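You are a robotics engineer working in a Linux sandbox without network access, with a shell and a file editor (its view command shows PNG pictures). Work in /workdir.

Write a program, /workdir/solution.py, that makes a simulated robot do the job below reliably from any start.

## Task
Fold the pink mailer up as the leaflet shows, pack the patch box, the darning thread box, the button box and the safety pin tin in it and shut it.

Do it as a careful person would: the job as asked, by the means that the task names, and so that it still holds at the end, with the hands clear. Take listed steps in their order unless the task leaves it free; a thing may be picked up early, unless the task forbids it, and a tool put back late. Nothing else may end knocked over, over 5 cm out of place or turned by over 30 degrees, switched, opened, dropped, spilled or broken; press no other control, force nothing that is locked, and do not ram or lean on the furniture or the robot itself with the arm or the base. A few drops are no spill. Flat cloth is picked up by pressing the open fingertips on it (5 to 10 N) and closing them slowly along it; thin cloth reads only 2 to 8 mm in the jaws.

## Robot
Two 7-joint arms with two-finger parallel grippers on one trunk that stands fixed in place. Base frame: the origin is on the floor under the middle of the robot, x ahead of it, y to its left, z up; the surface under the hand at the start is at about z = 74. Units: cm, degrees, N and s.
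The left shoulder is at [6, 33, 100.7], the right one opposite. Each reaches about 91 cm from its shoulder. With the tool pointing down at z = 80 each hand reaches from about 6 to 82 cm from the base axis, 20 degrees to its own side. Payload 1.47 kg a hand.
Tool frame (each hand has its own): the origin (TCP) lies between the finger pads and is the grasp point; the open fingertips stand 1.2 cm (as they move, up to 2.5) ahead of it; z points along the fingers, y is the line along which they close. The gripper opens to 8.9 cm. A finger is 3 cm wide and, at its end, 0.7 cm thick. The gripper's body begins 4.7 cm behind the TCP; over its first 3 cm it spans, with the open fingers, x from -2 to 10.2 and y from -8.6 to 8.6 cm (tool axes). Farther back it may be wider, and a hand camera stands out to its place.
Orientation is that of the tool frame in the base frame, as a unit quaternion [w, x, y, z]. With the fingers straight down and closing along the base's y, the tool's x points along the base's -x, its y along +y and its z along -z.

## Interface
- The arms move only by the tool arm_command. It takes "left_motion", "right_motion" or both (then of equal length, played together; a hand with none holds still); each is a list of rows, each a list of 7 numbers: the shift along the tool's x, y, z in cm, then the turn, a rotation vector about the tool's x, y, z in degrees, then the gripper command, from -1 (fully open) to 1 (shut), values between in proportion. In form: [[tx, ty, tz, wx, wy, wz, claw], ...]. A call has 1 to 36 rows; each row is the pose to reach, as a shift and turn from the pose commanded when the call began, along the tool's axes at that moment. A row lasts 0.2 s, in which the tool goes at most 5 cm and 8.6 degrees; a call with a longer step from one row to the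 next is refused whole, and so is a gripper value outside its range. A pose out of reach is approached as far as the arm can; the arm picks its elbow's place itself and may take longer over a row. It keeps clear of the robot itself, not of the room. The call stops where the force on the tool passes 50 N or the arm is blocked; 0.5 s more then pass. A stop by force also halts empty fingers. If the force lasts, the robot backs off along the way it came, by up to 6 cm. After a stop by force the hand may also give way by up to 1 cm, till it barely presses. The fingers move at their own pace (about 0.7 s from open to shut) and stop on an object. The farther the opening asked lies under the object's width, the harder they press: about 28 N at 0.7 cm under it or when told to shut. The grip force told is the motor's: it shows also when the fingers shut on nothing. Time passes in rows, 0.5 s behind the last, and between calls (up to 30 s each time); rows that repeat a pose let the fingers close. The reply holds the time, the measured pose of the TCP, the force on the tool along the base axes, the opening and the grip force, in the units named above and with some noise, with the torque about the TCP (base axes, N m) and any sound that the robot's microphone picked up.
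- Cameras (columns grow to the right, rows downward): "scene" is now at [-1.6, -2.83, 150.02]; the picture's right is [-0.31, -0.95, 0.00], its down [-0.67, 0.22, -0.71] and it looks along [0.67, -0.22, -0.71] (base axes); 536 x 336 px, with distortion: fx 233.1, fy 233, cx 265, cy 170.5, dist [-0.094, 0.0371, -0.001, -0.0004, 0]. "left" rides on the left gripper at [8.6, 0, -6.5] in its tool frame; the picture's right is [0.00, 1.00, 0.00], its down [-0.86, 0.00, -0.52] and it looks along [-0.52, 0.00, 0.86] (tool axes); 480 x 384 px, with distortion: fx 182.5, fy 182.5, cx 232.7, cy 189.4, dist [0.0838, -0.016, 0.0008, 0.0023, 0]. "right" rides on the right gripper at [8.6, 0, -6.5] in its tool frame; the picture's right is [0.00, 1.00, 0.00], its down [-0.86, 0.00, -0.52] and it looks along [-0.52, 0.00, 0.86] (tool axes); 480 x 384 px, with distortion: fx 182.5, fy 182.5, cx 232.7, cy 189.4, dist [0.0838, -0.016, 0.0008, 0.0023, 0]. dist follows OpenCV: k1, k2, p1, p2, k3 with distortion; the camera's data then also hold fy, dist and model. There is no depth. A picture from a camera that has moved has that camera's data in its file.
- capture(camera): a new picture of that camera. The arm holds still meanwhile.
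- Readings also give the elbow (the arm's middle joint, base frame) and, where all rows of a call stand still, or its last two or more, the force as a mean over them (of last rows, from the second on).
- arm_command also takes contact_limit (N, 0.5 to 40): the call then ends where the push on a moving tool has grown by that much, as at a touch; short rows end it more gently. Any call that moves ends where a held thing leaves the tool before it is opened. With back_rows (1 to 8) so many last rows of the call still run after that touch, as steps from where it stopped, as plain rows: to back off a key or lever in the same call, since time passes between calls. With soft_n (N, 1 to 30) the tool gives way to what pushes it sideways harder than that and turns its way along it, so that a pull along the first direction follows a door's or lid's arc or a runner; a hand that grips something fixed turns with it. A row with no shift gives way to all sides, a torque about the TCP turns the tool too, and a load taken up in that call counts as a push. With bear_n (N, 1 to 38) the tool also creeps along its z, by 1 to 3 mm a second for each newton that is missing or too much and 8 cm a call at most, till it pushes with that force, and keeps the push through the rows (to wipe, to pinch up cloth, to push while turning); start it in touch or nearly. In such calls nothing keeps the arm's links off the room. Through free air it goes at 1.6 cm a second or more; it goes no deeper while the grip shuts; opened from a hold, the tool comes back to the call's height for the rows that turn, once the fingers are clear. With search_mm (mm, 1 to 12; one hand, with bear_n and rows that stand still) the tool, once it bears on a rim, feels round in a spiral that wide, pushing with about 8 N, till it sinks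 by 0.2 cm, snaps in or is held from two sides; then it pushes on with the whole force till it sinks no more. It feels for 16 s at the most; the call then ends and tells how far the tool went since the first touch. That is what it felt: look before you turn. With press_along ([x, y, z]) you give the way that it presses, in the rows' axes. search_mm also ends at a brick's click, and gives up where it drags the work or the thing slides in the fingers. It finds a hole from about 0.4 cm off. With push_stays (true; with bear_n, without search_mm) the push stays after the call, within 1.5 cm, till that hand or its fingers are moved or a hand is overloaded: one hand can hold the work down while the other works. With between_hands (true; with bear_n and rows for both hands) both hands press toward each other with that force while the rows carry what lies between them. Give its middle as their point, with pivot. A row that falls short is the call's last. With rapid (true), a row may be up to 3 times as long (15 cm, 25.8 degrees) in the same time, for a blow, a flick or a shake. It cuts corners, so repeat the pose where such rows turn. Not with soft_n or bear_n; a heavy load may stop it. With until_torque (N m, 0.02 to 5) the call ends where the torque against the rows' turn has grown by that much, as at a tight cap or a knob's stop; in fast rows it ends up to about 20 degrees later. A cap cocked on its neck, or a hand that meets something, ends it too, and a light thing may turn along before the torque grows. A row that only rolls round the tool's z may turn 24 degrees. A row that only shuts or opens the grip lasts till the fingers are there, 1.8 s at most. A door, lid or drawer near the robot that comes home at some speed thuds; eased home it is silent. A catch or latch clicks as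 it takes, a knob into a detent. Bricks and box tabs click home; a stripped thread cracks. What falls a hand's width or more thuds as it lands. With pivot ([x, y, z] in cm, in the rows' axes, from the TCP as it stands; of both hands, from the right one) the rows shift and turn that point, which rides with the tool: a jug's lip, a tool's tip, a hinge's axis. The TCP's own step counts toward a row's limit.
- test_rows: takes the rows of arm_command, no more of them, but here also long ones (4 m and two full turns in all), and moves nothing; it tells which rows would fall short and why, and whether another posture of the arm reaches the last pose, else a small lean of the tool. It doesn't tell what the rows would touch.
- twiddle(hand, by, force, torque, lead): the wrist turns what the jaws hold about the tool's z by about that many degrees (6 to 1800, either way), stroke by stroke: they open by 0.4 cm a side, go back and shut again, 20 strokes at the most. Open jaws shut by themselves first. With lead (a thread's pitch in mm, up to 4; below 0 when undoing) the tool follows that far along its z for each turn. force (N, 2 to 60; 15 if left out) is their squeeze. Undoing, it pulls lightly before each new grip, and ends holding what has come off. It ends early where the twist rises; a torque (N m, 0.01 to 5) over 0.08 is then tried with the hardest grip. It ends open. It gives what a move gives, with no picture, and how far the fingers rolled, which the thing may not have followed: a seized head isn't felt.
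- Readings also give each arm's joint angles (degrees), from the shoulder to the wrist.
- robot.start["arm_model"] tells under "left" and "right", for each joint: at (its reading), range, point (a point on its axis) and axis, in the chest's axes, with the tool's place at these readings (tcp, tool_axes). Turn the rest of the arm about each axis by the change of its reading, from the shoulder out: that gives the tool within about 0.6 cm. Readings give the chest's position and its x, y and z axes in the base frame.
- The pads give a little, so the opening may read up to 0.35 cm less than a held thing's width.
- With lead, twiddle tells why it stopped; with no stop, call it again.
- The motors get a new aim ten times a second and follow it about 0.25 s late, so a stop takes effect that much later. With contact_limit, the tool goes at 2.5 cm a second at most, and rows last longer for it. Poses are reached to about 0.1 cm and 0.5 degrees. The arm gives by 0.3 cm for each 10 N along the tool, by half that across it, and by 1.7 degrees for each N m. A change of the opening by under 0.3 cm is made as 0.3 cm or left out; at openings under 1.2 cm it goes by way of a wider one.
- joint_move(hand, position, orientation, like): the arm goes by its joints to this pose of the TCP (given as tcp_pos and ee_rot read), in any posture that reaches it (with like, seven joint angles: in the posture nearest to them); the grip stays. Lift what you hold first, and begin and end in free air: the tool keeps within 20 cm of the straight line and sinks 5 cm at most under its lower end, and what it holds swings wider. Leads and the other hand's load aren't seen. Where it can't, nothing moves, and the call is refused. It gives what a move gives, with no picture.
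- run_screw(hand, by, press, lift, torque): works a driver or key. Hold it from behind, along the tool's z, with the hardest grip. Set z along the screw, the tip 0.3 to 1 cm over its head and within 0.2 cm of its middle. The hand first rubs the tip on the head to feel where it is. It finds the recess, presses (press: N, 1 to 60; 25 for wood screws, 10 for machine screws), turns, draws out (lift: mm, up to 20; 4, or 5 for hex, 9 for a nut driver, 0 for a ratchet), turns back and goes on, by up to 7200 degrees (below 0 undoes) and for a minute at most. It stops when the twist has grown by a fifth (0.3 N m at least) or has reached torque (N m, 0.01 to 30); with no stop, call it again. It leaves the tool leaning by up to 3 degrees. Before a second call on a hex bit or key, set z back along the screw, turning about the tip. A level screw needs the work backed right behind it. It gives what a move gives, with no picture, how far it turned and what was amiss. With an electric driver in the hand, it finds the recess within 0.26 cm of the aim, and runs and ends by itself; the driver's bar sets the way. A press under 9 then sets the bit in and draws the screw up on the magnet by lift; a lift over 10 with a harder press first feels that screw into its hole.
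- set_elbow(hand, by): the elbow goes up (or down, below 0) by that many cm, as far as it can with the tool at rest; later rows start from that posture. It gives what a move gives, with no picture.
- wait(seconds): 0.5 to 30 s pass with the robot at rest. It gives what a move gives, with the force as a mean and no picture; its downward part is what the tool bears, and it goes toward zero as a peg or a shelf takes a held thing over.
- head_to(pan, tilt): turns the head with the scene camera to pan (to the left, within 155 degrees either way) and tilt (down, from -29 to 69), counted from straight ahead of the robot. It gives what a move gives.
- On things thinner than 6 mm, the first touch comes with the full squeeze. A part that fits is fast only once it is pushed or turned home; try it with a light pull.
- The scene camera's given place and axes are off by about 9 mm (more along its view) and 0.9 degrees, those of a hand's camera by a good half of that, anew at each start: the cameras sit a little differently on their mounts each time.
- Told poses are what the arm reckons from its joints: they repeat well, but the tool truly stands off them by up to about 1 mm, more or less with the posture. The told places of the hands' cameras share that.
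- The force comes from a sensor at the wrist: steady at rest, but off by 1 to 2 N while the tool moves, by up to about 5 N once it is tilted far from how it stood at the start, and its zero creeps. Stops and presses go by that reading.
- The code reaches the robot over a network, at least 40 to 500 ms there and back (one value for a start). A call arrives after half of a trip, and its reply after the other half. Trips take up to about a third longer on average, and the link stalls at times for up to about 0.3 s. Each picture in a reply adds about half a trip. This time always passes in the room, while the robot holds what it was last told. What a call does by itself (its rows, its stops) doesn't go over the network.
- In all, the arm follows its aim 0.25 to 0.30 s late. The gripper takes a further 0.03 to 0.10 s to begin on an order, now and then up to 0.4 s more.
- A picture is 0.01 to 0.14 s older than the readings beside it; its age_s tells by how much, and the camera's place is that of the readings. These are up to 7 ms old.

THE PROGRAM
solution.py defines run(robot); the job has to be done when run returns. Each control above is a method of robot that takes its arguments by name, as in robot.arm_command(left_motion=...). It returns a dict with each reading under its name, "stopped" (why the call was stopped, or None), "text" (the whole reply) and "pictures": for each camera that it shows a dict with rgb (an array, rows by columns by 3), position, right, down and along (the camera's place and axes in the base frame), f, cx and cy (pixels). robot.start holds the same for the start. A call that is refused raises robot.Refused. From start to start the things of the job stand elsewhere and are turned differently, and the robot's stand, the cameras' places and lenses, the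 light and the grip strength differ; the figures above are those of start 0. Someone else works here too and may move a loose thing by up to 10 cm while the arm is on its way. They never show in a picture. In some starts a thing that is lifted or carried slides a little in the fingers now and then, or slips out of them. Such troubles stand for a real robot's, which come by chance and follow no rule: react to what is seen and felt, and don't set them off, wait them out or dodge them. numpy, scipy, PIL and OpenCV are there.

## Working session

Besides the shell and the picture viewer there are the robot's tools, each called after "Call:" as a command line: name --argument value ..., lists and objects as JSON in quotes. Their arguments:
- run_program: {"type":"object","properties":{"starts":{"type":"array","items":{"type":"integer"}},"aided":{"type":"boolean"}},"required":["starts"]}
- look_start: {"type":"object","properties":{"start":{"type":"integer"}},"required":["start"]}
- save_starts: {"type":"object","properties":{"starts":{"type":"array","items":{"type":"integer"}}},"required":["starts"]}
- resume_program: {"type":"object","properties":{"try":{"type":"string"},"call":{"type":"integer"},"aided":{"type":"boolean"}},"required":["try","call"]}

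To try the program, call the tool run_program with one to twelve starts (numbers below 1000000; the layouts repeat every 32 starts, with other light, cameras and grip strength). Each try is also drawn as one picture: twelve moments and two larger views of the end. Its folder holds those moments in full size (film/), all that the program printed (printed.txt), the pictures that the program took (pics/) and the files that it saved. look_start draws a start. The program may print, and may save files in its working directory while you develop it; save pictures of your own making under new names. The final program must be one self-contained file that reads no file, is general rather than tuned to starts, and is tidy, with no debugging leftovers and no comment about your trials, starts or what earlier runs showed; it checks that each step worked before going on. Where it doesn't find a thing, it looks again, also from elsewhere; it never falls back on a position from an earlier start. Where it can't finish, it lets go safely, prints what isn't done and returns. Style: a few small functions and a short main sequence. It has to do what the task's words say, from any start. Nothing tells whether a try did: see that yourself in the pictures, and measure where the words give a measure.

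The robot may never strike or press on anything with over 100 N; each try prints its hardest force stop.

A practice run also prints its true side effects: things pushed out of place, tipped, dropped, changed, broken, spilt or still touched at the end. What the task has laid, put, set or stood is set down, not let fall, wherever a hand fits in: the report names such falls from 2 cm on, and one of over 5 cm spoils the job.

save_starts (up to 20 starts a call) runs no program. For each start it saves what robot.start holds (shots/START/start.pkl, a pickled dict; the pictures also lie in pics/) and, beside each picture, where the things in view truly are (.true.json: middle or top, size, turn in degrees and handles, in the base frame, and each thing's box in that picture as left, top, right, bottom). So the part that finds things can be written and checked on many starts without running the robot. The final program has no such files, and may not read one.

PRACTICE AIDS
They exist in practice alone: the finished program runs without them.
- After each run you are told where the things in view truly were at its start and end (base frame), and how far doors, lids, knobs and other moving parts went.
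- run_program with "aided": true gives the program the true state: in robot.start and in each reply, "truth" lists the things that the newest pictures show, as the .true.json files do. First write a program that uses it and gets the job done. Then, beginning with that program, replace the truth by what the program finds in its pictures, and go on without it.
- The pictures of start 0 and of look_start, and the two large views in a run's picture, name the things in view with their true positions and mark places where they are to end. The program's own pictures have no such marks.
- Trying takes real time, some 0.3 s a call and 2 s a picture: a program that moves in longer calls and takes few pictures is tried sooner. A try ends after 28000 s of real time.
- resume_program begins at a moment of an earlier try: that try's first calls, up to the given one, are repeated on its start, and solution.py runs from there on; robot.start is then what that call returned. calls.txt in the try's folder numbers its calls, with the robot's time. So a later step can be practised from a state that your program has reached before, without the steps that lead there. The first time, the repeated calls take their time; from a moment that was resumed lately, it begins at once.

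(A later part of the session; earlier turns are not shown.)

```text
truly, parts that move: pink mailer left front ear turns from 90 (shut) to 0 (open) degrees: -0 at the start, -23.6 to 147.5 on the way, 89.5 at the end; pink mailer right front ear turns from 90 (shut) to 0 (open) degrees: -0 at the start, -23.6 to 151.6 on the way, 89.5 at the end; pink mailer right outer wall turns from 90 (shut) to 0 (open) degrees: -0 at the start, -0 to 90.3 on the way, 89.7 at the end; pink mailer right wall top turns from 90 (shut) to 0 (open) degrees: 0 at the start, -1 to 97.9 on the way, 88.1 at the end; pink mailer left wall top turns from 90 (shut) to 0 (open) degrees: 0 at the start, 0 to 97.8 on the way, 87.4 at the end; pink mailer left inner wall turns from 90 (shut) to 0 (open) degrees: 0 at the start, 0 to 109.7 on the way, 92.1 at the end; pink mailer right inner wall turns from 90 (shut) to 0 (open) degrees: 0 at the start, 0 to 109.5 on the way, 91.4 at the end; pink mailer left outer wall turns from 90 (shut) to 0 (open) degrees: -0 at the start, -0 to 90.3 on the way, 89.7 at the end
The mailer is folded, packed and shut.

start 1018: the program ran to its end; ended at 748 s after 360 calls; force stops 0; side effects: none; picture: runs/073_start1018/film.png
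truly, at the start (base frame, cm): pink mailer middle [51.8, 16.8, 74.1], turned -148.0 degrees; patch box middle [54.8, 40.2, 74.8], turned -117.0 degrees; pink mailer inside top [52.0, 16.4, 74.3], turned -148.0 degrees; darning thread box middle [46.2, -29.0, 74.8], turned 55.0 degrees; button box middle [41.2, 49.3, 74.8], turned -132.0 degrees; safety pin tin middle [57.7, -25.0, 74.8], turned -22.0 degrees; pink mailer left front ear middle [56.7, 30.3, 74.1], turned to -0.0 degrees (shut 90.0, open 0.0); pink mailer front wall middle [47.1, 24.4, 74.1], turned to 0.0 degrees (shut 90.0, open 0.0); pink mailer right back ear middle [46.9, 3.3, 74.1], turned to 0.0 degrees (shut 90.0, open 0.0); pink mailer right inner wall middle [33.6, 5.4, 74.1], turned to 0.0 degrees (shut 90.0, open 0.0); pink mailer right wall top middle [37.1, 7.6, 74.1], turned to 0.0 degrees (shut 90.0, open 0.0); pink mailer right lid wing middle [51.8, -4.1, 74.1], turned to 0.0 degrees (shut 90.0, open 0.0); pink mailer left outer wall middle [63.0, 23.8, 74.1], turned to -0.0 degrees (shut 90.0, open 0.0); pink mailer right outer wall middle [40.6, 9.8, 74.1], turned to -0.0 degrees (shut 90.0, open 0.0); pink mailer right front ear middle [37.6, 18.3, 74.1], turned to -0.0 degrees (shut 90.0, open 0.0); pink mailer left wall top middle [66.6, 26.0, 74.1], turned to 0.0 degrees (shut 90.0, open 0.0)
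truly, at the end (base frame, cm): pink mailer middle [48.0, 6.1, 74.1], turned -96.0 degrees; patch box middle [44.3, 44.2, 74.8], turned -130.0 degrees; pink mailer inside top [48.4, 6.0, 74.3], turned -96.0 degrees; darning thread box middle [46.2, -29.0, 74.8], turned 55.0 degrees; button box middle [41.1, 49.3, 74.8], turned -124.0 degrees; safety pin tin middle [57.7, -25.0, 74.8], turned -22.0 degrees; pink mailer left lid wing middle [54.3, 16.5, 86.7], turned to 0.2 degrees (shut 90.0, open 0.0); pink mailer left wall top middle [48.9, 15.0, 81.9], turned to 88.7 degrees (shut 90.0, open 0.0); pink mailer right lid wing middle [52.0, -5.5, 86.7], turned to 0.1 degrees (shut 90.0, open 0.0); pink mailer right wall top middle [47.0, -2.9, 81.9], turned to 90.1 degrees (shut 90.0, open 0.0); pink mailer left outer wall middle [49.0, 15.4, 78.0], turned to 89.6 degrees (shut 90.0, open 0.0); pink mailer left inner wall middle [48.9, 14.6, 78.1], turned to 90.8 degrees (shut 90.0, open 0.0); pink mailer right outer wall middle [46.9, -3.2, 78.0], turned to 89.6 degrees (shut 90.0, open 0.0); pink mailer left back ear middle [51.8, 14.7, 77.9], turned to 89.5 degrees (shut 90.0, open 0.0); pink mailer tuck flap middle [53.1, 5.5, 95.3], turned to 0.9 degrees (shut 90.0, open 0.0); pink mailer lid middle [53.2, 5.5, 86.8], turned to 0.7 degrees (shut 90.0, open 0.0)
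truly, parts that move: pink mailer left front ear turns from 90 (shut) to 0 (open) degrees: -0 at the start, -20.9 to 149.4 on the way, 89.5 at the end; pink mailer front wall turns from 90 (shut) to 0 (open) degrees: 0 at the start, 0 to 145.7 on the way, 90.2 at the end; pink mailer right back ear turns from 90 (shut) to 0 (open) degrees: 0 at the start, -68.9 to 145 on the way, 89.5 at the end; pink mailer right inner wall turns from 90 (shut) to 0 (open) degrees: 0 at the start, 0 to 110.1 on the way, 89.3 at the end; pink mailer right wall top turns from 90 (shut) to 0 (open) degrees: 0 at the start, -0.9 to 97.9 on the way, 90.1 at the end; pink mailer right lid wing turns from 90 (shut) to 0 (open) degrees: 0 at the start, 0 to 0.2 on the way, 0.1 at the end; pink mailer left outer wall turns from 90 (shut) to 0 (open) degrees: -0 at the start, -0 to 90.3 on the way, 89.6 at the end; pink mailer right outer wall turns from 90 (shut) to 0 (open) degrees: -0 at the start, -0 to 90.3 on the way, 89.6 at the end
An item slipped out of the fingers.
Trouble trying to pack the patch box: it is not in the box.
Trouble trying to pack the patch box: a finger came down on something.
Trouble trying to pack the patch box: a finger came down on something.
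Trouble trying to pack the patch box: a finger came down on something.
Trouble trying to pack the patch box: a finger came down on something.
Trouble trying to pack the patch box: a finger came down on something.
Not done: pack the patch box; pack the darning thread box; pack the button box; pack the safety pin tin; fold the left wing; fold the right wing; fold the tuck flap; shut the lid

start 1019: the program ran to its end; ended at 1045 s after 432 calls; force stops 0; side effects: none; picture: runs/073_start1019/film.png
truly, at the start (base frame, cm): pink mailer middle [46.8, 3.8, 74.1], turned -90.0 degrees; patch box middle [58.0, 34.4, 74.8], turned 161.0 degrees; pink mailer inside top [47.2, 3.8, 74.3], turned -90.0 degrees; darning thread box middle [42.9, -34.8, 74.8], turned -91.0 degrees; button box middle [46.3, 38.0, 74.8], turned -65.0 degrees; safety pin tin middle [56.5, -33.1, 74.8], turned -173.0 degrees; pink mailer right wall top middle [46.8, -13.6, 74.1], turned to 0.0 degrees (shut 90.0, open 0.0); pink mailer right outer wall middle [46.8, -9.4, 74.1], turned to -0.0 degrees (shut 90.0, open 0.0); pink mailer right inner wall middle [46.9, -17.7, 74.1], turned to 0.0 degrees (shut 90.0, open 0.0); pink mailer right front ear middle [38.0, -7.5, 74.1], turned to -0.0 degrees (shut 90.0, open 0.0); pink mailer right back ear middle [55.7, -7.5, 74.1], turned to 0.0 degrees (shut 90.0, open 0.0); pink mailer left wall top middle [46.8, 21.2, 74.1], turned to 0.0 degrees (shut 90.0, open 0.0); pink mailer left inner wall middle [46.8, 25.2, 74.1], turned to 0.0 degrees (shut 90.0, open 0.0); pink mailer left front ear middle [37.9, 15.0, 74.1], turned to -0.0 degrees (shut 90.0, open 0.0); pink mailer left outer wall middle [46.8, 17.0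, 74.1], turned to -0.0 degrees (shut 90.0, open 0.0); pink mailer front wall middle [37.8, 3.8, 74.1], turned to -0.0 degrees (shut 90.0, open 0.0)
truly, at the end (base frame, cm): pink mailer right wall top middle [45.0, -8.6, 81.9], turned to 87.2 degrees (shut 90.0, open 0.0); pink mailer left wall top middle [46.0, 9.4, 81.9], turned to 86.0 degrees (shut 90.0, open 0.0); pink mailer right outer wall middle [45.0, -8.9, 78.0], turned to 89.7 degrees (shut 90.0, open 0.0); pink mailer right lid wing middle [45.3, -7.6, 78.8], turned to 92.6 degrees (shut 90.0, open 0.0); pink mailer right inner wall middle [45.0, -8.2, 78.1], turned to 92.2 degrees (shut 90.0, open 0.0); pink mailer left outer wall middle [46.0, 9.8, 78.0], turned to 89.7 degrees (shut 90.0, open 0.0); pink mailer left lid wing middle [46.2, 8.4, 78.8], turned to 94.6 degrees (shut 90.0, open 0.0); pink mailer left inner wall middle [46.0, 9.1, 78.1], turned to 93.5 degrees (shut 90.0, open 0.0); pink mailer lid middle [45.5, 0.4, 81.6], turned to 91.5 degrees (shut 90.0, open 0.0); pink mailer front wall middle [40.3, 0.7, 78.0], turned to 89.3 degrees (shut 90.0, open 0.0); pink mailer tuck flap middle [40.6, 0.7, 77.9], turned to 88.2 degrees (shut 90.0, open 0.0); pink mailer back wall middle [50.6, 0.2, 78.0], turned to 91.0 degrees (shut 90.0, open 0.0)
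truly, parts that move: pink mailer right wall top turns from 90 (shut) to 0 (open) degrees: 0 at the start, -0.9 to 98.2 on the way, 87.2 at the end; pink mailer right outer wall turns from 90 (shut) to 0 (open) degrees: -0 at the start, -0 to 90.3 on the way, 89.7 at the end; pink mailer right inner wall turns from 90 (shut) to 0 (open) degrees: 0 at the start, 0 to 108.4 on the way, 92.2 at the end; pink mailer right front ear turns from 90 (shut) to 0 (open) degrees: -0 at the start, -24.2 to 148.1 on the way, 89.5 at the end; pink mailer right back ear turns from 90 (shut) to 0 (open) degrees: 0 at the start, -67.1 to 147.6 on the way, 89.5 at the end; pink mailer left wall top turns from 90 (shut) to 0 (open) degrees: 0 at the start, 0 to 97.8 on the way, 86 at the end; pink mailer left inner wall turns from 90 (shut) to 0 (open) degrees: 0 at the start, 0 to 109.6 on the way, 93.5 at the end; pink mailer left front ear turns from 90 (shut) to 0 (open) degrees: -0 at the start, -24.2 to 149.8 on the way, 89.5 at the end
Trouble trying to fold the left wing: stopped in row 6 (right hand): the arm was blocked (forearm on something outside); the commanded pose is now the measured one.
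The mailer is folded, packed and shut.

start 1020: the program ran to its end; ended at 415 s after 266 calls; force stops 0; side effects: none; picture: runs/073_start1020/film.png
truly, at the start (base frame, cm): pink mailer middle [62.5, -1.0, 74.1], turned 32.0 degrees; patch box middle [58.1, 43.2, 74.8], turned -150.0 degrees; pink mailer inside top [62.3, -0.7, 74.3], turned 32.0 degrees; darning thread box middle [49.2, -34.9, 74.8], turned 13.0 degrees; button box middle [47.2, 44.2, 74.8], turned 115.0 degrees; safety pin tin middle [58.7, -28.6, 74.8], turned 71.0 degrees; pink mailer left front ear middle [57.7, -14.5, 74.1], turned to -0.0 degrees (shut 90.0, open 0.0); pink mailer left inner wall middle [44.3, -12.5, 74.1], turned to 0.0 degrees (shut 90.0, open 0.0); pink mailer left wall top middle [47.8, -10.3, 74.1], turned to 0.0 degrees (shut 90.0, open 0.0); pink mailer left outer wall middle [51.3, -8.0, 74.1], turned to -0.0 degrees (shut 90.0, open 0.0); pink mailer tuck flap middle [48.5, 21.3, 74.1], turned to -0.0 degrees (shut 90.0, open 0.0); pink mailer left lid wing middle [43.7, 8.1, 74.1], turned to 0.0 degrees (shut 90.0, open 0.0); pink mailer front wall middle [67.3, -8.6, 74.1], turned to 0.0 degrees (shut 90.0, open 0.0); pink mailer lid middle [53.0, 14.1, 74.1], turned to -0.0 degrees (shut 90.0, open 0.0); pink mailer left back ear middle [48.2, 0.5, 74.1], turned to 0.0 degrees (shut 90.0, open 0.0); pink mailer back wall middle [57.7, 6.6, 74.1], turned to -0.0 degrees (shut 90.0, open 0.0)
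truly, at the end (base frame, cm): pink mailer middle [45.5, 3.5, 75.2], turned -90.0 degrees; patch box middle [58.1, 43.2, 74.8], turned -150.0 degrees; pink mailer inside top [46.0, 3.5, 75.3], turned -90.0 degrees; darning thread box middle [49.2, -34.9, 74.8], turned 13.0 degrees; button box middle [47.2, 44.2, 74.8], turned 115.0 degrees; safety pin tin middle [58.7, -28.6, 74.8], turned 71.0 degrees; pink mailer left inner wall middle [45.4, 25.0, 75.2], turned to -0.0 degrees (shut 90.0, open 0.0); pink mailer right inner wall middle [45.7, -18.0, 75.2], turned to -0.0 degrees (shut 90.0, open 0.0); pink mailer left wall top middle [45.4, 20.9, 75.2], turned to 0.0 degrees (shut 90.0, open 0.0); pink mailer right wall top middle [45.7, -13.9, 75.2], turned to -0.0 degrees (shut 90.0, open 0.0); pink mailer left front ear middle [37.9, 14.8, 79.0], turned to 0.0 degrees (shut 90.0, open 0.0); pink mailer right front ear middle [38.1, -7.8, 79.0], turned to 0.0 degrees (shut 90.0, open 0.0); pink mailer left outer wall middle [45.5, 16.7, 75.2], turned to -0.0 degrees (shut 90.0, open 0.0); pink mailer right outer wall middle [45.6, -9.7, 75.2], turned to 0.0 degrees (shut 90.0, open 0.0); pink mailer right back ear middle [54.4, -7.7, 74.2], turned to 0.1 degrees (shut 90.0, open 0.0); pink mailer left back ear middle [54.2, 14.9, 74.2], turned to 0.1 degrees (shut 90.0, open 0.0)
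truly, parts that move: pink mailer left front ear turns from 90 (shut) to 0 (open) degrees: -0 at the start, -0 to -0 on the way, 0 at the end; pink mailer left inner wall turns from 90 (shut) to 0 (open) degrees: 0 at the start, 0 to 0 on the way, -0 at the end; pink mailer left wall top turns from 90 (shut) to 0 (open) degrees: 0 at the start, 0 to 0.1 on the way, 0 at the end; pink mailer left outer wall turns from 90 (shut) to 0 (open) degrees: -0 at the start, -0 to 3.1 on the way, -0 at the end; pink mailer tuck flap turns from 90 (shut) to 0 (open) degrees: -0 at the start, -0 to -0 on the way, 0 at the end; pink mailer left lid wing turns from 90 (shut) to 0 (open) degrees: 0 at the start, 0 to 0.1 on the way, 0.1 at the end; pink mailer front wall turns from 90 (shut) to 0 (open) degrees: 0 at the start, -0.3 to 75.9 on the way, 35.2 at the end; pink mailer lid turns from 90 (shut) to 0 (open) degrees: -0 at the start, -0.1 to 0.1 on the way, -0.1 at the end
Trouble trying to lay the blank square: the blank moved while it was looked at.
Trouble trying to raise the back wall: the mailer is not in sight.
Trouble trying to raise the back wall: the mailer is not in sight.
Trouble trying to raise the back wall: the mailer is not in sight.
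Trouble trying to raise the back wall: the mailer is not in sight.
Trouble trying to raise the back wall: the mailer is not in sight.
Trouble trying to raise the back wall: the mailer is not in sight.
Not done: raise the back wall; raise the front wall; fold the left ears; fold the right ears; fold and latch the left side; fold and latch the right side; pack the patch box; pack the darning thread box; pack the button box; pack the safety pin tin; fold the left wing; fold the right wing; fold the tuck flap; shut the lid

start 1021: the program ran to its end; ended at 1067 s after 438 calls; force stops 0; side effects: none; picture: runs/073_start1021/film.png
truly, at the start (base frame, cm): pink mailer middle [54.5, -5.7, 74.1], turned -117.0 degrees; patch box middle [62.0, 39.4, 74.8], turned 59.0 degrees; pink mailer inside top [54.9, -5.9, 74.3], turned -117.0 degrees; darning thread box middle [46.2, -37.6, 74.8], turned 55.0 degrees; button box middle [51.4, 37.3, 74.8], turned -173.0 degrees; safety pin tin middle [64.4, -35.3, 74.8], turned 105.0 degrees; pink mailer left front ear middle [51.9, 8.4, 74.1], turned to -0.0 degrees (shut 90.0, open 0.0); pink mailer right inner wall middle [44.6, -24.7, 74.1], turned to 0.0 degrees (shut 90.0, open 0.0); pink mailer right wall top middle [46.5, -21.1, 74.1], turned to 0.0 degrees (shut 90.0, open 0.0); pink mailer right outer wall middle [48.4, -17.4, 74.1], turned to -0.0 degrees (shut 90.0, open 0.0); pink mailer right front ear middle [41.5, -11.6, 74.1], turned to -0.0 degrees (shut 90.0, open 0.0); pink mailer front wall middle [46.6, -1.6, 74.1], turned to 0.0 degrees (shut 90.0, open 0.0); pink mailer left wall top middle [62.5, 9.7, 74.1], turned to 0.0 degrees (shut 90.0, open 0.0); pink mailer left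 outer wall middle [60.6, 6.0, 74.1], turned to -0.0 degrees (shut 90.0, open 0.0); pink mailer left inner wall middle [64.4, 13.4, 74.1], turned to 0.0 degrees (shut 90.0, open 0.0); pink mailer right back ear middle [57.2, -19.8, 74.1], turned to 0.0 degrees (shut 90.0, open 0.0)
truly, at the end (base frame, cm): pink mailer right wall top middle [47.7, -8.8, 81.9], turned to 87.5 degrees (shut 90.0, open 0.0); pink mailer left wall top middle [47.9, 9.3, 81.9], turned to 88.5 degrees (shut 90.0, open 0.0); pink mailer right outer wall middle [47.7, -9.1, 78.0], turned to 89.7 degrees (shut 90.0, open 0.0); pink mailer right lid wing middle [48.0, -7.8, 78.8], turned to 92.9 degrees (shut 90.0, open 0.0); pink mailer left outer wall middle [47.9, 9.6, 78.0], turned to 89.7 degrees (shut 90.0, open 0.0); pink mailer left lid wing middle [48.1, 8.4, 78.8], turned to 92.0 degrees (shut 90.0, open 0.0); pink mailer lid middle [47.8, 0.3, 81.7], turned to 91.3 degrees (shut 90.0, open 0.0); pink mailer front wall middle [42.6, 0.3, 78.0], turned to 89.3 degrees (shut 90.0, open 0.0); pink mailer tuck flap middle [42.9, 0.3, 78.0], turned to 88.4 degrees (shut 90.0, open 0.0); pink mailer back wall middle [52.9, 0.2, 78.0], turned to 91.0 degrees (shut 90.0, open 0.0)
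truly, parts that move: pink mailer left front ear turns from 90 (shut) to 0 (open) degrees: -0 at the start, -25.7 to 150.8 on the way, 89.5 at the end; pink mailer right inner wall turns from 90 (shut) to 0 (open) degrees: 0 at the start, 0 to 109.3 on the way, 92 at the end; pink mailer right wall top turns from 90 (shut) to 0 (open) degrees: 0 at the start, -1 to 98 on the way, 87.5 at the end; pink mailer right outer wall turns from 90 (shut) to 0 (open) degrees: -0 at the start, -0 to 90.3 on the way, 89.7 at the end; pink mailer right front ear turns from 90 (shut) to 0 (open) degrees: -0 at the start, -25.7 to 151.4 on the way, 89.5 at the end; pink mailer front wall turns from 90 (shut) to 0 (open) degrees: 0 at the start, -0.1 to 147.5 on the way, 89.3 at the end; pink mailer left wall top turns from 90 (shut) to 0 (open) degrees: 0 at the start, 0 to 97.6 on the way, 88.5 at the end; pink mailer left outer wall turns from 90 (shut) to 0 (open) degrees: -0 at the start, -0 to 90.2 on the way, 89.7 at the end
The mailer is folded, packed and shut.
```

View /workdir/runs/073_start1012/film.png

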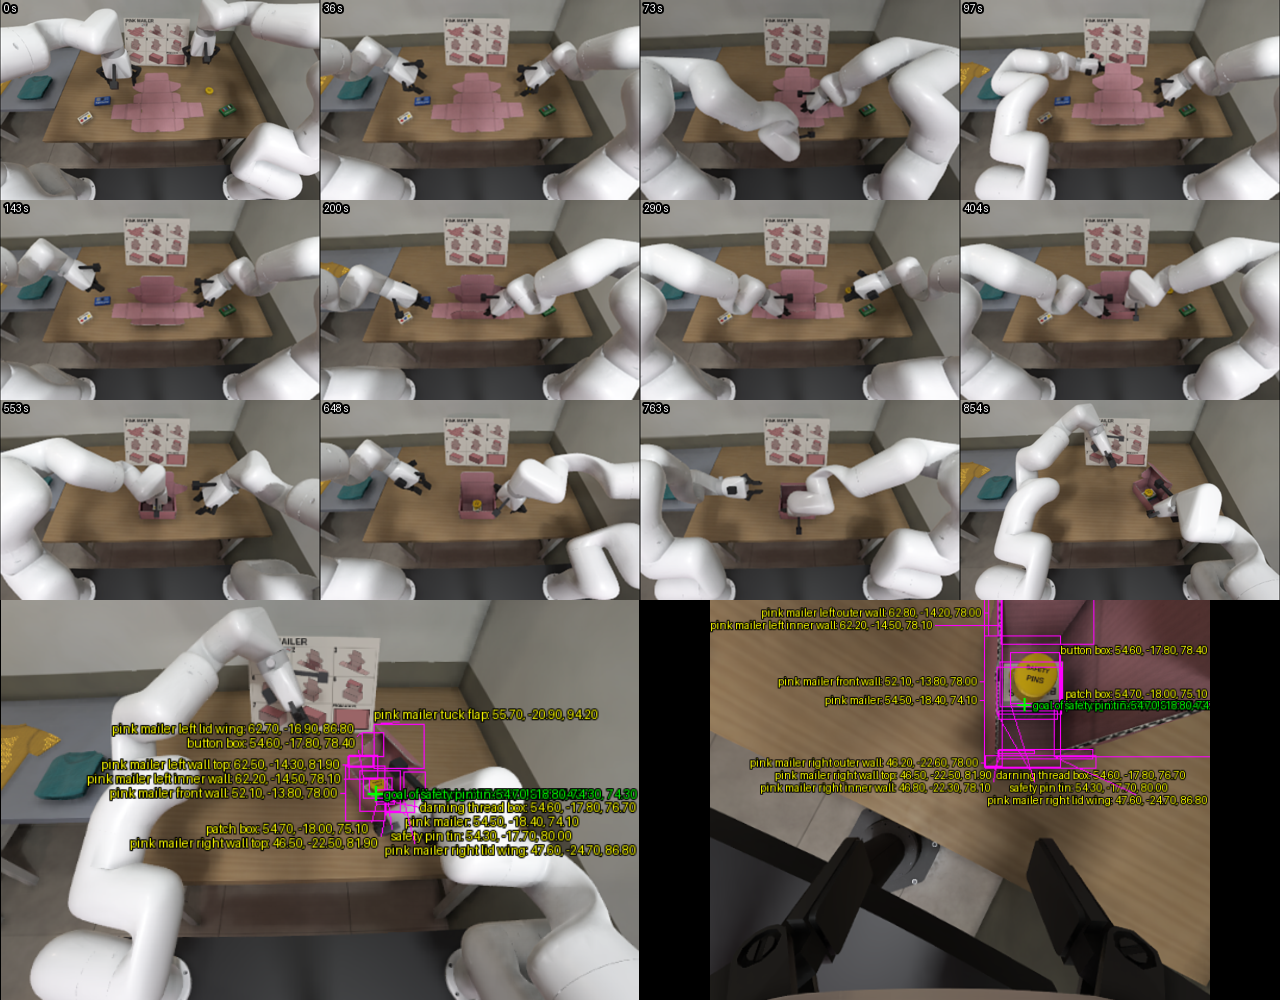

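```bash
cd /workdir; grep -n -i "block" runs/073_start1012/calls.txt runs/073_start1019/calls.txt | cut -c1-300; sed -n 345,400p runs/073_start1012/calls.txt | cut -c1-200; cat mk.sh; ls dev; cat dev/ed.py; wc -l dev/*.py
```

```text
345 654.1 s capture
346 654.2 s capture
347 658.7 s arm_command
348 659.9 s arm_command
349 661.5 s arm_command
350 663.1 s arm_command
351 669.5 s arm_command
352 674.6 s arm_command
353 678.2 s wait
354 681.6 s arm_command
355 685.0 s arm_command
356 686.0 s arm_command
357 687.0 s arm_command
358 689.6 s arm_command
359 692.0 s joint_move
360 693.1 s joint_move
361 693.1 s capture
362 693.2 s capture
363 697.8 s arm_command
364 699.0 s arm_command
365 700.6 s arm_command
366 702.2 s arm_command
367 708.6 s arm_command
368 713.8 s arm_command
369 717.3 s wait
370 720.7 s arm_command
371 724.1 s arm_command
372 725.0 s arm_command
373 726.0 s arm_command
374 728.6 s arm_command
375 729.8 s joint_move
376 732.0 s joint_move
377 732.1 s capture
378 732.1 s capture
379 736.7 s arm_command
380 737.9 s arm_command
381 740.0 s arm_command
382 741.6 s arm_command
383 748.4 s arm_command
384 751.4 s arm_command
385 755.8 s arm_command
386 759.4 s wait
387 763.4 s arm_command
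388 766.1 s arm_command
389 767.1 s arm_command
390 768.3 s arm_command
391 771.2 s arm_command
392 773.5 s joint_move
393 774.5 s arm_command
394 778.0 s joint_move
395 778.1 s capture
396 778.1 s capture
397 782.7 s arm_command
398 783.9 s arm_command
399 785.5 s arm_command
400 787.1 s arm_command
cat dev/core.py dev/sight.py dev/lay.py dev/steps.py dev/main.py > final.py; cat final.py dev/dbg.py dev/t.py > solution.py; python3 -m py_compile solution.py
an.py
core.py
dbg.py
e1.py
e10.py
e11.py
e2.py
e3.py
e4.py
e5.py
e6.py
e7.py
e8.py
e9.py
ed.py
elb.py
held.py
lay.py
lib0.py
main.py
mont.py
montage.py
s1.py
sight.py
steps.py
sum.py
t.py
t_all.py
t_pack.py
top.py
tr.py
vi.py
vw.py
def sub(path,*pairs):
    s=open(path).read()
    for a,b in pairs:
        assert s.count(a)==1,(path,a,s.count(a))
        s=s.replace(a,b)
    open(path,'w').write(s)
    5 dev/an.py
  196 dev/core.py
  174 dev/dbg.py
   10 dev/e1.py
   31 dev/e10.py
   23 dev/e11.py
   22 dev/e2.py
   34 dev/e3.py
   33 dev/e4.py
   39 dev/e5.py
   23 dev/e6.py
   35 dev/e7.py
   22 dev/e8.py
   28 dev/e9.py
    6 dev/ed.py
    9 dev/elb.py
    9 dev/held.py
  117 dev/lay.py
  112 dev/lib0.py
   48 dev/main.py
   13 dev/mont.py
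   27 dev/montage.py
   40 dev/s1.py
  241 dev/sight.py
  399 dev/steps.py
   13 dev/sum.py
    0 dev/t.py
   20 dev/t_all.py
   12 dev/t_pack.py
   17 dev/top.py
    6 dev/tr.py
   20 dev/vi.py
   27 dev/vw.py
 1811 total
```

```bash
cd /workdir; cat dev/dbg.py; cat dev/elb.py; cat dev/sum.py; cat dev/t_all.py dev/t_pack.py; cat dev/tr.py dev/mont.py
```

```text
# ---------------- development helpers ----------------
def dprint(*a,**k):
    with open('log.txt','a') as f: print(*a,file=f)
np.set_printoptions(precision=1, suppress=True, linewidth=200)
_SH={'left':'L','right':'R','front':'f','back':'b','ear':'E','wall':'W','inner':'i','outer':'o','top':'t','lid':'l','wing':'G','tuck':'T','flap':''}
ANG={}
def angles(r):
    a={''.join(_SH[w] for w in t['name'].split()[2:]):t['now'] for t in r.get('truth',[]) if 'now' in t}
    ANG.update(a); return a
def thing(r,name='pink mailer'):
    for t in r.get('truth',[]):
        if t['name']==name: return t
def true_frame(c):
    m=thing(c.last)
    if m: c.frame=np.array([*m['centre'][:2],(m['yaw']+90+180)%360-180])
    return c.frame
def dbg_panels(A):
    g=lambda k:A.get(k,0.)
    def H(p,ax,a):
        T=np.eye(4); R=Rotation.from_rotvec(np.array(ax,float)*a,degrees=True).as_matrix(); p=np.array([*p,.15]); T[:3,:3]=R; T[:3,3]=p-R@p; return T
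    rect=lambda x0,x1,y0,y1:[(x0,y0),(x1,y0),(x1,y1),(x0,y1)]
    P={'base':(np.eye(4),rect(-5.15,5.15,-9.3,9.3))}
    f=H((-5.13,0),(0,1,0),g('fW')); b=H((5.16,0),(0,-1,0),g('bW')); l=b@H((12.88,0),(0,-1,0),g('l'))
    P['fW']=(f,rect(-12.8,-5.13,-9,9)); P['bW']=(b,rect(5.16,12.88,-9,9)); P['l']=(l,rect(12.88,22.84,-8.22,8.22))
    P['T']=(l@H((22.84,0),(0,-1,0),g('T')),[(22.84,-7.75),(28.5,-7.75),(29.85,-6.4),(29.85,6.4),(28.5,7.75),(22.84,7.75)])
    for n,s in (('L',1),('R',-1)):
        m=lambda q,sx=1:[(sx*x,s*y) for x,y in q]; ax=(s,0,0)
        ear=[(5.45,9),(12.65,9),(12.55,11.2),(11.1,13.7),(5.45,13.7)]
        P[n+'fE']=(f@H((0,9*s),ax,g(n+'fE')),m(ear,-1)); P[n+'bE']=(b@H((0,9*s),ax,g(n+'bE')),m(ear))
        P[n+'G']=(l@H((0,8.22*s),ax,g(n+'lG')),m([(13.1,8.22),(13.3,9.6),(14.3,11.7),(16,13.8),(18,15.2),(19.8,14.5),(21.2,11.6),(22.3,8.22)]))
        o=H((0,9.32*s),ax,g(n+'oW')); t=o@H((0,17.02*s),ax,g(n+'Wt')); i=t@H((0,17.7*s),ax,g(n+'iW'))
        P[n+'oW']=(o,m(rect(-5.3,5.3,9.32,17.02))); P[n+'iW']=(i,m([(-4.9,17.7),(4.9,17.7),(4.6,25.3),(-4.6,25.3)]))
    return P
def dbg_grip(w):
    t=fingertip(w); out={}
    def box(x0,x1,y0,y1,z0,z1,s=.8):
        g=np.meshgrid(*[np.linspace(a,b,max(2,int(abs(b-a)/s)+1)) for a,b in ((x0,x1),(y0,y1),(z0,z1))]); return np.stack(g,-1).reshape(-1,3)
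    both=lambda p:np.vstack([p,p*[1,-1,1]])
    out['tip']=both(box(-1.5,1.5,w/2,w/2+.6,t-1.1,t-.05,.3))
    out['finger']=both(box(-1.4,1.4,w/2,w/2+1.15,t-4,t-1.2,.4))
    k=5+.41*w
    out['knuckle']=both(np.vstack([box(-1.5,1.5,w/2+1,w/2+2.5,t-5.7,t-5.2,.6),box(-1.6,1.6,1,k,-5,-3.8,.6)]))
    out['body']=box(-3.7,3.7,-4.6,4.6,-12,-6,1.2); out['palm']=box(-2,2,-4,4,-6,-4.7,1.)
    out['conn']=box(-5.8,-3.7,-1.5,1.5,-12.2,-8.3,1.); out['cam']=box(3.7,11,-2.1,2.1,-10,-6.6,1.)
    out['wrist']=box(-4,4,-4,4,-28,-12,2.)
    return out
def dbg_near(c,h,A=None,lim=.45,way=None):
    place,axes=h.pose() if way is None else tool_pose(way); w=float(h.read('width')) if way is None else way[6]
    Q=turn('z',c.frame[2]); M=np.array([*c.frame[:2],TABLE]); res=[]
    pan=dbg_panels(ANG if A is None else A)
    for gn,p in dbg_grip(max(w,0)).items():
        q=(p@axes.T+place-M)@Q
        if gn!='tip' and q[:,2].min()<lim: res.append(f'{gn}-table{q[:,2].min():.1f}')
        for pn,(T,poly) in pan.items():
            u=(q-T[:3,3])@T[:3,:3]; v=u[abs(u[:,2]-.15)<lim+.3]
            if not len(v): continue
            poly=np.array(poly); e=np.roll(poly,-1,0)-poly; n=np.c_[e[:,1],-e[:,0]]/np.linalg.norm(e,axis=1)[:,None]
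            if (n[0]@(poly.mean(0)-poly[0]))>0: n=-n
            d=np.hypot(np.maximum(((v[:,None,:2]-poly)*n).sum(-1).max(1),0),np.maximum(abs(v[:,2]-.15)-.15,0)).min()
            if d<lim: res.append(f'{gn}-{pn}{d:.1f}')
    return res
def dbg_hands(pa,wa,pb,wb):
    from scipy.spatial import cKDTree
    P=[np.vstack(list(dbg_grip(max(w,0)).values()))@p[1].T+p[0] for p,w in ((pa,wa),(pb,wb))]
    return cKDTree(P[0]).query(P[1][::3],distance_upper_bound=4)[0].min()
_last={}
import sys,pickle
def caller():
    f=sys._getframe(1); names=[]
    while f:
        n=f.f_code.co_name
        if n in ('attempt','run'): break
        if n not in ('_dcall','call','follow','go','bear','_dview','view','wait','log','caller','<listcomp>','<genexpr>','_dspot','_dspoti','_dpink','_dsteps','sight'): names.append(n)
        f=f.f_back
    return '<'.join(names[:2])
def log(c,tag='',h=None,full=False):
    r=c.last; A=angles(r); m=thing(r); Q=turn('z',c.frame[2]); s=f'#{c.n} {tag}'
    for k in ([h] if h else []):
        s+=f" {k.name[0].upper()}{(Q.T@(k.here()[:3]-[*c.frame[:2],TABLE]))} F{Q.T@k.read('contact_force')}"
        if k.read('gripper_force')>5 and k.read('width')>.1: s+=f" w{k.read('width'):.2f}"
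    s+=' '+' '.join(f'{k}={v:.0f}' for k,v in sorted(A.items()) if (abs(v-_last.get(k,0))>1.5 or full and abs(v)>1.5))
    _last.update({k:v for k,v in A.items() if abs(v-_last.get(k,0))>1.5})
    if m:
        d=np.r_[Q[:2,:2].T@(m['centre'][:2]-c.frame[:2]),(m['yaw']+90-c.frame[2]+180)%360-180]
        if abs(d[:2]).max()>.25 or abs(d[2])>1.4 or m['tilt']>1: s+=f" dM{d} tilt{m['tilt']}"
    if h and h.read('gripper_force')>5 and h.read('width')>3.5 and 'pack' in tag:
        for k in [c.item]:
            t=thing(r,k)
            if t:
                y=h.here()[5]-180; s+=f" held{turn('z',-y)@(t['centre']-h.here()[:3])} yaw{(t['yaw']-y+90)%180-90:.0f} tilt{t.get('tilt')} t{r['clock']:.1f}"; break
    dprint(s)
_call=Cell.call; Cell.n=0
def _dcall(c,control,**a):
    r=_call(c,control,**a); c.n+=1; angles(r)
    for h in c.hands:
        if f'{h.name}_motion' in a and not r['stopped']: h.opening=(1-a[f'{h.name}_motion'][-1][6])*4.45
    with open('trace.txt','a') as f: f.write(repr((c.n,control,[(h.here().round(1).tolist(),r[h.name+'_joint angles'],r[h.name+'_elbow']) for h in (c.left,c.right)],dict(ANG),caller()))+'\n')
    ex=[x for x in r['text'].split('head pan, tilt')[-1].split('\n')[1:] if x and not x.startswith(('stops so far','Pictures','truth','hardest press'))]
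    ex+=[l for l in r['text'].split('head pan, tilt')[0].split('\n') if 'reach' in l or 'sound' in l or 'hear' in l]
    ex=[x.replace('; the commanded pose is now the measured one','') for x in ex if 'as much as was asked' not in x]
    if control!='capture': log(c,caller()+(' JM' if control=='joint_move' else ''),c.left if 'left_motion' in a else c.right if 'right_motion' in a else None)
    if ex and control!='capture': dprint(f'  !{c.n} {caller()}',' | '.join(ex)[:220],flush=True)
    return r
Cell.call=_dcall
_steps=Hand.steps
def _dsteps(h,ways,speed):
    out=_steps(h,ways,speed); o=h.other
    if out and np.linalg.norm(np.array(out)[:,:3]-o.here()[:3],axis=1).min()<35:
        d=min(dbg_hands(tool_pose(w),w[6],o.pose(),float(o.read('width'))) for w in out[::max(1,len(out)//8)]+[out[-1]])
        if d<.8: dprint(f'  !{h.cell.n+1} HANDS {d:.1f} {caller()}')
    return out
Hand.steps=_dsteps
_spot=spot
def _dspot(views,what,poses):
    pose=_spot(views,what,poses); c=_cell[0]; name=next((k for k,v in ITEMS.items() if v is what),'pink mailer'); t=thing(c.last,name); e=''
    if pose is None: dprint(f'  see#{c.n} {name[:4]} NONE {caller()}'); return
    if t:
        e=pose-[*t['centre'][:2],t['yaw']+90*(name[1]=='i')]; e[2]=wrapped(e[2]) if name[1]=='i' else (e[2]+90)%180-90
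        e=np.array2string(e,precision=2)
    ag=fit(views,what,pose)[1]
    dprint(f'  see#{c.n} {name[:4]} {pose} err{e} share {ag.any(0).mean():.2f} {caller()}')
    return pose
spot=_dspot
_spoti=spot_item
def _dspoti(view,what,poses):
    pose=_spoti(view,what,poses); c=_cell[0]; name=next(k for k,v in ITEMS.items() if v is what); t=thing(c.last,name); e=''
    if pose is None: dprint(f'  see#{c.n} {name[:4]} NONE {caller()}'); return
    if t:
        e=pose-[*t['centre'][:2],t['yaw']]; e[2]=((e[2]+90)%180-90)*(name[0]!='s'); e=np.array2string(e,precision=2)
    dprint(f'  see#{c.n} {name[:4]} {pose} err{e} share {likeness(view,what,pose[None],.12)[0]:.2f} {caller()}')
    return pose
spot_item=_dspoti
_pink=pink_at
def _dpink(c,*a):
    v=_pink(c,*a); dprint(f'  pink#{c.n} {v:.2f} {caller()}'); return v
pink_at=_dpink
_fit=fit
def _dfit(views,what,pose,mounts=()):
    r=_fit(views,what,pose,mounts)
    if mounts: dprint('  mounts',*mounts,np.array2string(r[1].mean(1),precision=2))
    return r
fit=_dfit
_cell=[]; _init=Cell.__init__
def _dinit(c,robot): _init(c,robot); _cell[:]=[c]
Cell.__init__=_dinit
_view=Cell.view
def _dview(c,camera):
    v=_view(c,camera)
    with open('views.pkl','ab') as f: pickle.dump((c.n,camera,{**v.picture,'rgb':cv2.imencode('.png',v.picture['rgb'])[1]},v.mount.copy(),c.frame.copy(),c.last.get('truth'),caller()),f)
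    return v
Cell.view=_dview
_attempt=attempt
def attempt(c,name,*a):
    c.item=a[-1]
    dprint(f'>> {c.n} {name} | frame={c.frame.round(2).tolist()} mounts={[m.round(2).tolist() for m in c.mounts.values()][:2]}'); ok=_attempt(c,name,*a)
    dprint(f'== {c.n} {name} {ok}',' '.join(f'{k}={v:.0f}' for k,v in sorted(ANG.items()) if abs(v)>1.5)); return ok
_check=check
def check(cond,trouble):
    if not cond: dprint(f'  FAIL#{_cell[0].n} {trouble}')
    _check(cond,trouble)
def resumed(robot,frame=None,openings=None,outline=None,mounts=None):
    c=Cell(robot)
    for h,o in zip(c.hands,openings or (None,None)):
        if o is not None: h.opening=o
    if frame is None: true_frame(c)
    else: c.frame=np.array(frame,float)
    if outline is not None: c.outline=outline
    if outline is BOX or outline is HALF_BOX: c.lookout=BEFORE_BOX
    for k,m in zip(('left','right'),mounts or ()): c.mounts[k][:]=m
    return c
_showing=showing
def showing(c,item):
    v=_showing(c,item); dprint(f'  show#{c.n} {v:.3f}'); return v
import sys,numpy as np
T=[eval(l) for l in open(f'runs/{sys.argv[1]}/trace.txt')]
for k,h in enumerate('LR'):
    s=1-2*k; e=np.array([t[2][k][2] for t in T]); q=np.array([t[2][k][1] for t in T]); i=np.argsort(-s*e[:,1])[:3]
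    print(h,'elbow out',[(T[j][0],float(s*e[j,1])) for j in i],'x min',e[:,0].min(),'z min',e[:,2].min(),'q',q.min(0).round().tolist(),q.max(0).round().tolist())
    if len(sys.argv)>2:
        last=None
        for t in T:
            if t[2][k][0]!=last and (last is None or abs(np.array(t[2][k][2])-le).max()>float(sys.argv[2])): print(' ',t[0],np.round(t[2][k][0]).astype(int).tolist(),np.round(t[2][k][1]).astype(int).tolist(),np.round(t[2][k][2]).astype(int).tolist()); le=np.array(t[2][k][2]); last=t[2][k][0]
import sys,glob,re,numpy as np
for d in sorted(glob.glob(f'runs/{sys.argv[1]}*')):
    L=open(d+'/log.txt').read().split('\n'); T=[eval(l) for l in open(d+'/trace.txt')]
    e=max(T[4:],key=lambda t:-t[2][1][2][1]); print('=====',d[5:],'calls',len(T),'R elbow',e[2][1][2][1],e[0],e[4])
    for l in L:
        m=re.search(r'err\[(.*)\] share (\S+)',l)
        big=m and (abs(np.array(m[1].split(),float))>[.45,.45,2 if 'safe' not in l else 999]).any()
        m2=re.search(r'share (\S+)',l)
        if 'see#1 ' in l or 'survey' in l and 'see#' in l and 'NONE' not in l: continue
        if l.startswith('  FAIL') or 'NONE' in l or big or (m2 and float(m2[1])<(.42 if 'pink' in l else .58)) or (l.startswith('  !') and 'left the tool' not in l and 'click' not in l) or ('pack' in l and 'left the tool' in l and 'rise' not in l): print(l[:150])
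    print('latch',sum('press_tabs' in l and not l.startswith('  ') for l in L)//4,'pink',' '.join(l.split()[1] for l in L if l.startswith('  pink')))
    z=[l for l in L if l.startswith("==")][-1]; print(" ".join(w for w in z.split() if "=" not in w[1:] or w=="==" or abs(float(w.split("=")[1])-90)>4.5))
    print('show',' '.join(l.split()[1] for l in L if l.startswith('  show')),'| dM',[l[:110] for l in L if 'dM' in l and ('pack' in l or 'showing' in l)][:2])
ITEMS={'patch box':5.2,'darning thread box':5.0,'button box':4.4,'safety pin tin':4.8}
def items(c):
    Q=turn('z',c.frame[2])
    print([(t['name'][:5],(Q.T@(t['centre']-np.array([*c.frame[:2],74]))).round(1).tolist(),round(t['yaw']-c.frame[2])%180,t['tilt']) for t in c.last['truth'] if 'tilt' in t])
def run(robot):
    c=Cell(robot); L,R=c.left,c.right; true_frame(c); items(c)
    raise_walls(c); true_frame(c)
    pinch_front(R); log(c,'pinch',R,True)
    fold_ear(L,-1); fold_ear(L,1); L.go((-4,22,16,0,45,540,0),(-4,22,16,0,45,360,0))
    swap(c,L,R); R.go((-8, 22, 16, 0, 45, 360, 0), (-8, 22, 16, 0, 45, 540, 0))
    fold_ear(R,-1); fold_ear(R,1); R.go((-4,22,16,0,45,540,0),(-4,22,16,0,45,360,0))
    roll_side(R,L)
    swap(c,R,L)
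    roll_side(L,R); let_go(R); log(c,'end',None,True)
    R.go((-8, 22, 16, *CARRY[:2], 270, 8)); items(c)
    for h,n,z in ((L,'patch box',.3),(R,'darning thread box',1.9),(L,'button box',3.6),(R,'safety pin tin',5.2)):
        true_frame(c); t=thing(c.last,n); pack(h,(*t['centre'][:2],t['yaw'],ITEMS[n]),z); items(c)
    true_frame(c); hold_rim(L); fold_wing(R); R.go((-8,24,18,0,20,300,8)); L.rise(14); L.go((-8,24,18,0,20,300,1))
    true_frame(c); hold_rim(R); fold_wing(L); fold_flap(L); R.rise(14); R.go((-8,24,18,0,20,300,8))
    true_frame(c); shut_lid(L); L.go((-8,24,18,0,20,300,1)); c.call('wait',seconds=20); log(c,'end',None,True); items(c)
ITEMS=dict(patch=(56.3,35.4,68,5.2),thread=(42.7,-28.8,-16,5.0),button=(43.5,37.6,9,4.4),tin=(53.8,-26.7,90,4.8))
def items(c):
    Q=turn('z',c.frame[2])
    print([(t['name'][:5],(Q.T@(t['centre']-np.array([*c.frame[:2],74]))).round(1).tolist(),round(t['yaw']-c.frame[2])%180,t['tilt']) for t in c.last['truth'] if 'tilt' in t])
def run(robot):
    c=Cell(robot); L,R=c.left,c.right; true_frame(c); c.opening={'left':2,'right':5}
    R.go((-8, 22, 16, *CARRY[:2], 270, 8))
    for h,n,z in ((L,'patch',.3),(R,'thread',1.9),(L,'button',3.6),(R,'tin',5.2)):
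        true_frame(c); pack(h,ITEMS[n],z); items(c)
    true_frame(c); hold_rim(L); fold_wing(R); R.go((-8,24,18,0,20,300,8)); L.rise(14); L.go((-8,24,18,0,20,300,1))
    true_frame(c); hold_rim(R); fold_wing(L); fold_flap(L); R.rise(14); R.go((-8,24,18,0,20,300,8))
    true_frame(c); shut_lid(L); L.go((-8,24,18,0,20,300,1)); c.call('wait',seconds=20); log(c,'end',None,True); snap(c)
import sys,numpy as np
T=[eval(l) for l in open(f'runs/{sys.argv[1]}/trace.txt')]
k='LR'.index(sys.argv[2]); a,b=map(int,sys.argv[3:5]); last=None
for t in T:
    if a<=t[0]<=b and (last is None or abs(np.array(t[2][k][1])-last).max()>1.5): print(t[0],t[4][:14],t[2][k][0],np.round(t[2][k][1]).astype(int).tolist(),np.round(t[2][k][2]).astype(int).tolist())
    last=np.array(t[2][k][1])
import sys,numpy as np
from PIL import Image, ImageDraw
# usage: mont.py out cols scale files...
out,cols,sc=sys.argv[1],int(sys.argv[2]),float(sys.argv[3]); fs=sys.argv[4:]
ims=[]
for f in fs:
    im=Image.open(f).convert('RGB')
    if 'left' in f.split('/')[-1] or 'right' in f.split('/')[-1]: im=im.rotate(180)
    im=im.resize((int(im.width*sc),int(im.height*sc)),Image.LANCZOS); ImageDraw.Draw(im).text((3,3),f.split('/')[-1][:-4],fill=(255,255,0)); ims.append(im)
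w=max(i.width for i in ims); h=max(i.height for i in ims); rows=(len(ims)+cols-1)//cols
M=Image.new('RGB',(w*cols,h*rows))
for k,i in enumerate(ims): M.paste(i,(k%cols*w,k//cols*h))
M.save(out)
```

```bash
cd /workdir; sed -n 325,346p runs/073_start1012/calls.txt; sed -n 400,440p runs/073_start1012/calls.txt; ls runs/073_start1012/pics | grep png | tr '\n' ' ' | tail -c 700
```

```text
325 606.5 s capture
326 606.6 s capture
327 608.9 s arm_command
328 609.0 s capture
329 610.8 s arm_command
330 615.2 s arm_command
331 616.4 s arm_command
332 618.5 s arm_command
333 620.1 s arm_command
334 626.5 s arm_command
335 631.7 s arm_command
336 635.3 s wait
337 638.7 s arm_command
338 642.1 s arm_command
339 643.4 s arm_command
340 644.7 s arm_command
341 647.6 s arm_command
342 649.8 s joint_move
343 650.8 s arm_command
344 654.0 s joint_move
345 654.1 s capture
346 654.2 s capture
400 787.1 s arm_command
401 794.7 s arm_command
402 795.7 s arm_command
403 798.3 s arm_command
404 801.5 s joint_move
405 803.3 s arm_command
406 805.4 s joint_move
407 805.5 s capture
408 805.6 s capture
409 809.7 s arm_command
410 810.9 s arm_command
411 812.5 s arm_command
412 814.1 s arm_command
413 821.5 s arm_command
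414 822.5 s arm_command
415 825.0 s arm_command
416 829.1 s joint_move
417 830.7 s arm_command
418 832.9 s joint_move
419 832.9 s capture
420 833.0 s capture
421 837.4 s arm_command
422 838.5 s arm_command
423 840.3 s arm_command
424 841.9 s arm_command
425 843.5 s arm_command
426 849.8 s arm_command
427 851.2 s arm_command
428 853.8 s joint_move
g 246_left.png 247_right.png 249_left.png 252_left.png 255_left.png 257_left.png 259_left.png 273_left.png 274_right.png 277_left.png 279_left.png 280_right.png 282_left.png 285_right.png 288_right.png 290_right.png 292_right.png 306_left.png 307_right.png 309_left.png 311_left.png 312_right.png 314_left.png 318_left.png 321_left.png 323_left.png 325_left.png 339_left.png 340_right.png 342_left.png 344_left.png 345_right.png 347_left.png 350_right.png 353_right.png 355_right.png 358_right.png 371_left.png 372_right.png 374_left.png 393_left.png 394_right.png 410_left.png 411_right.png 427_left.png 428_right.png 446_left.png 447_right.png 459_left.png 460_right.png 471_left.png 472_right.png 
```

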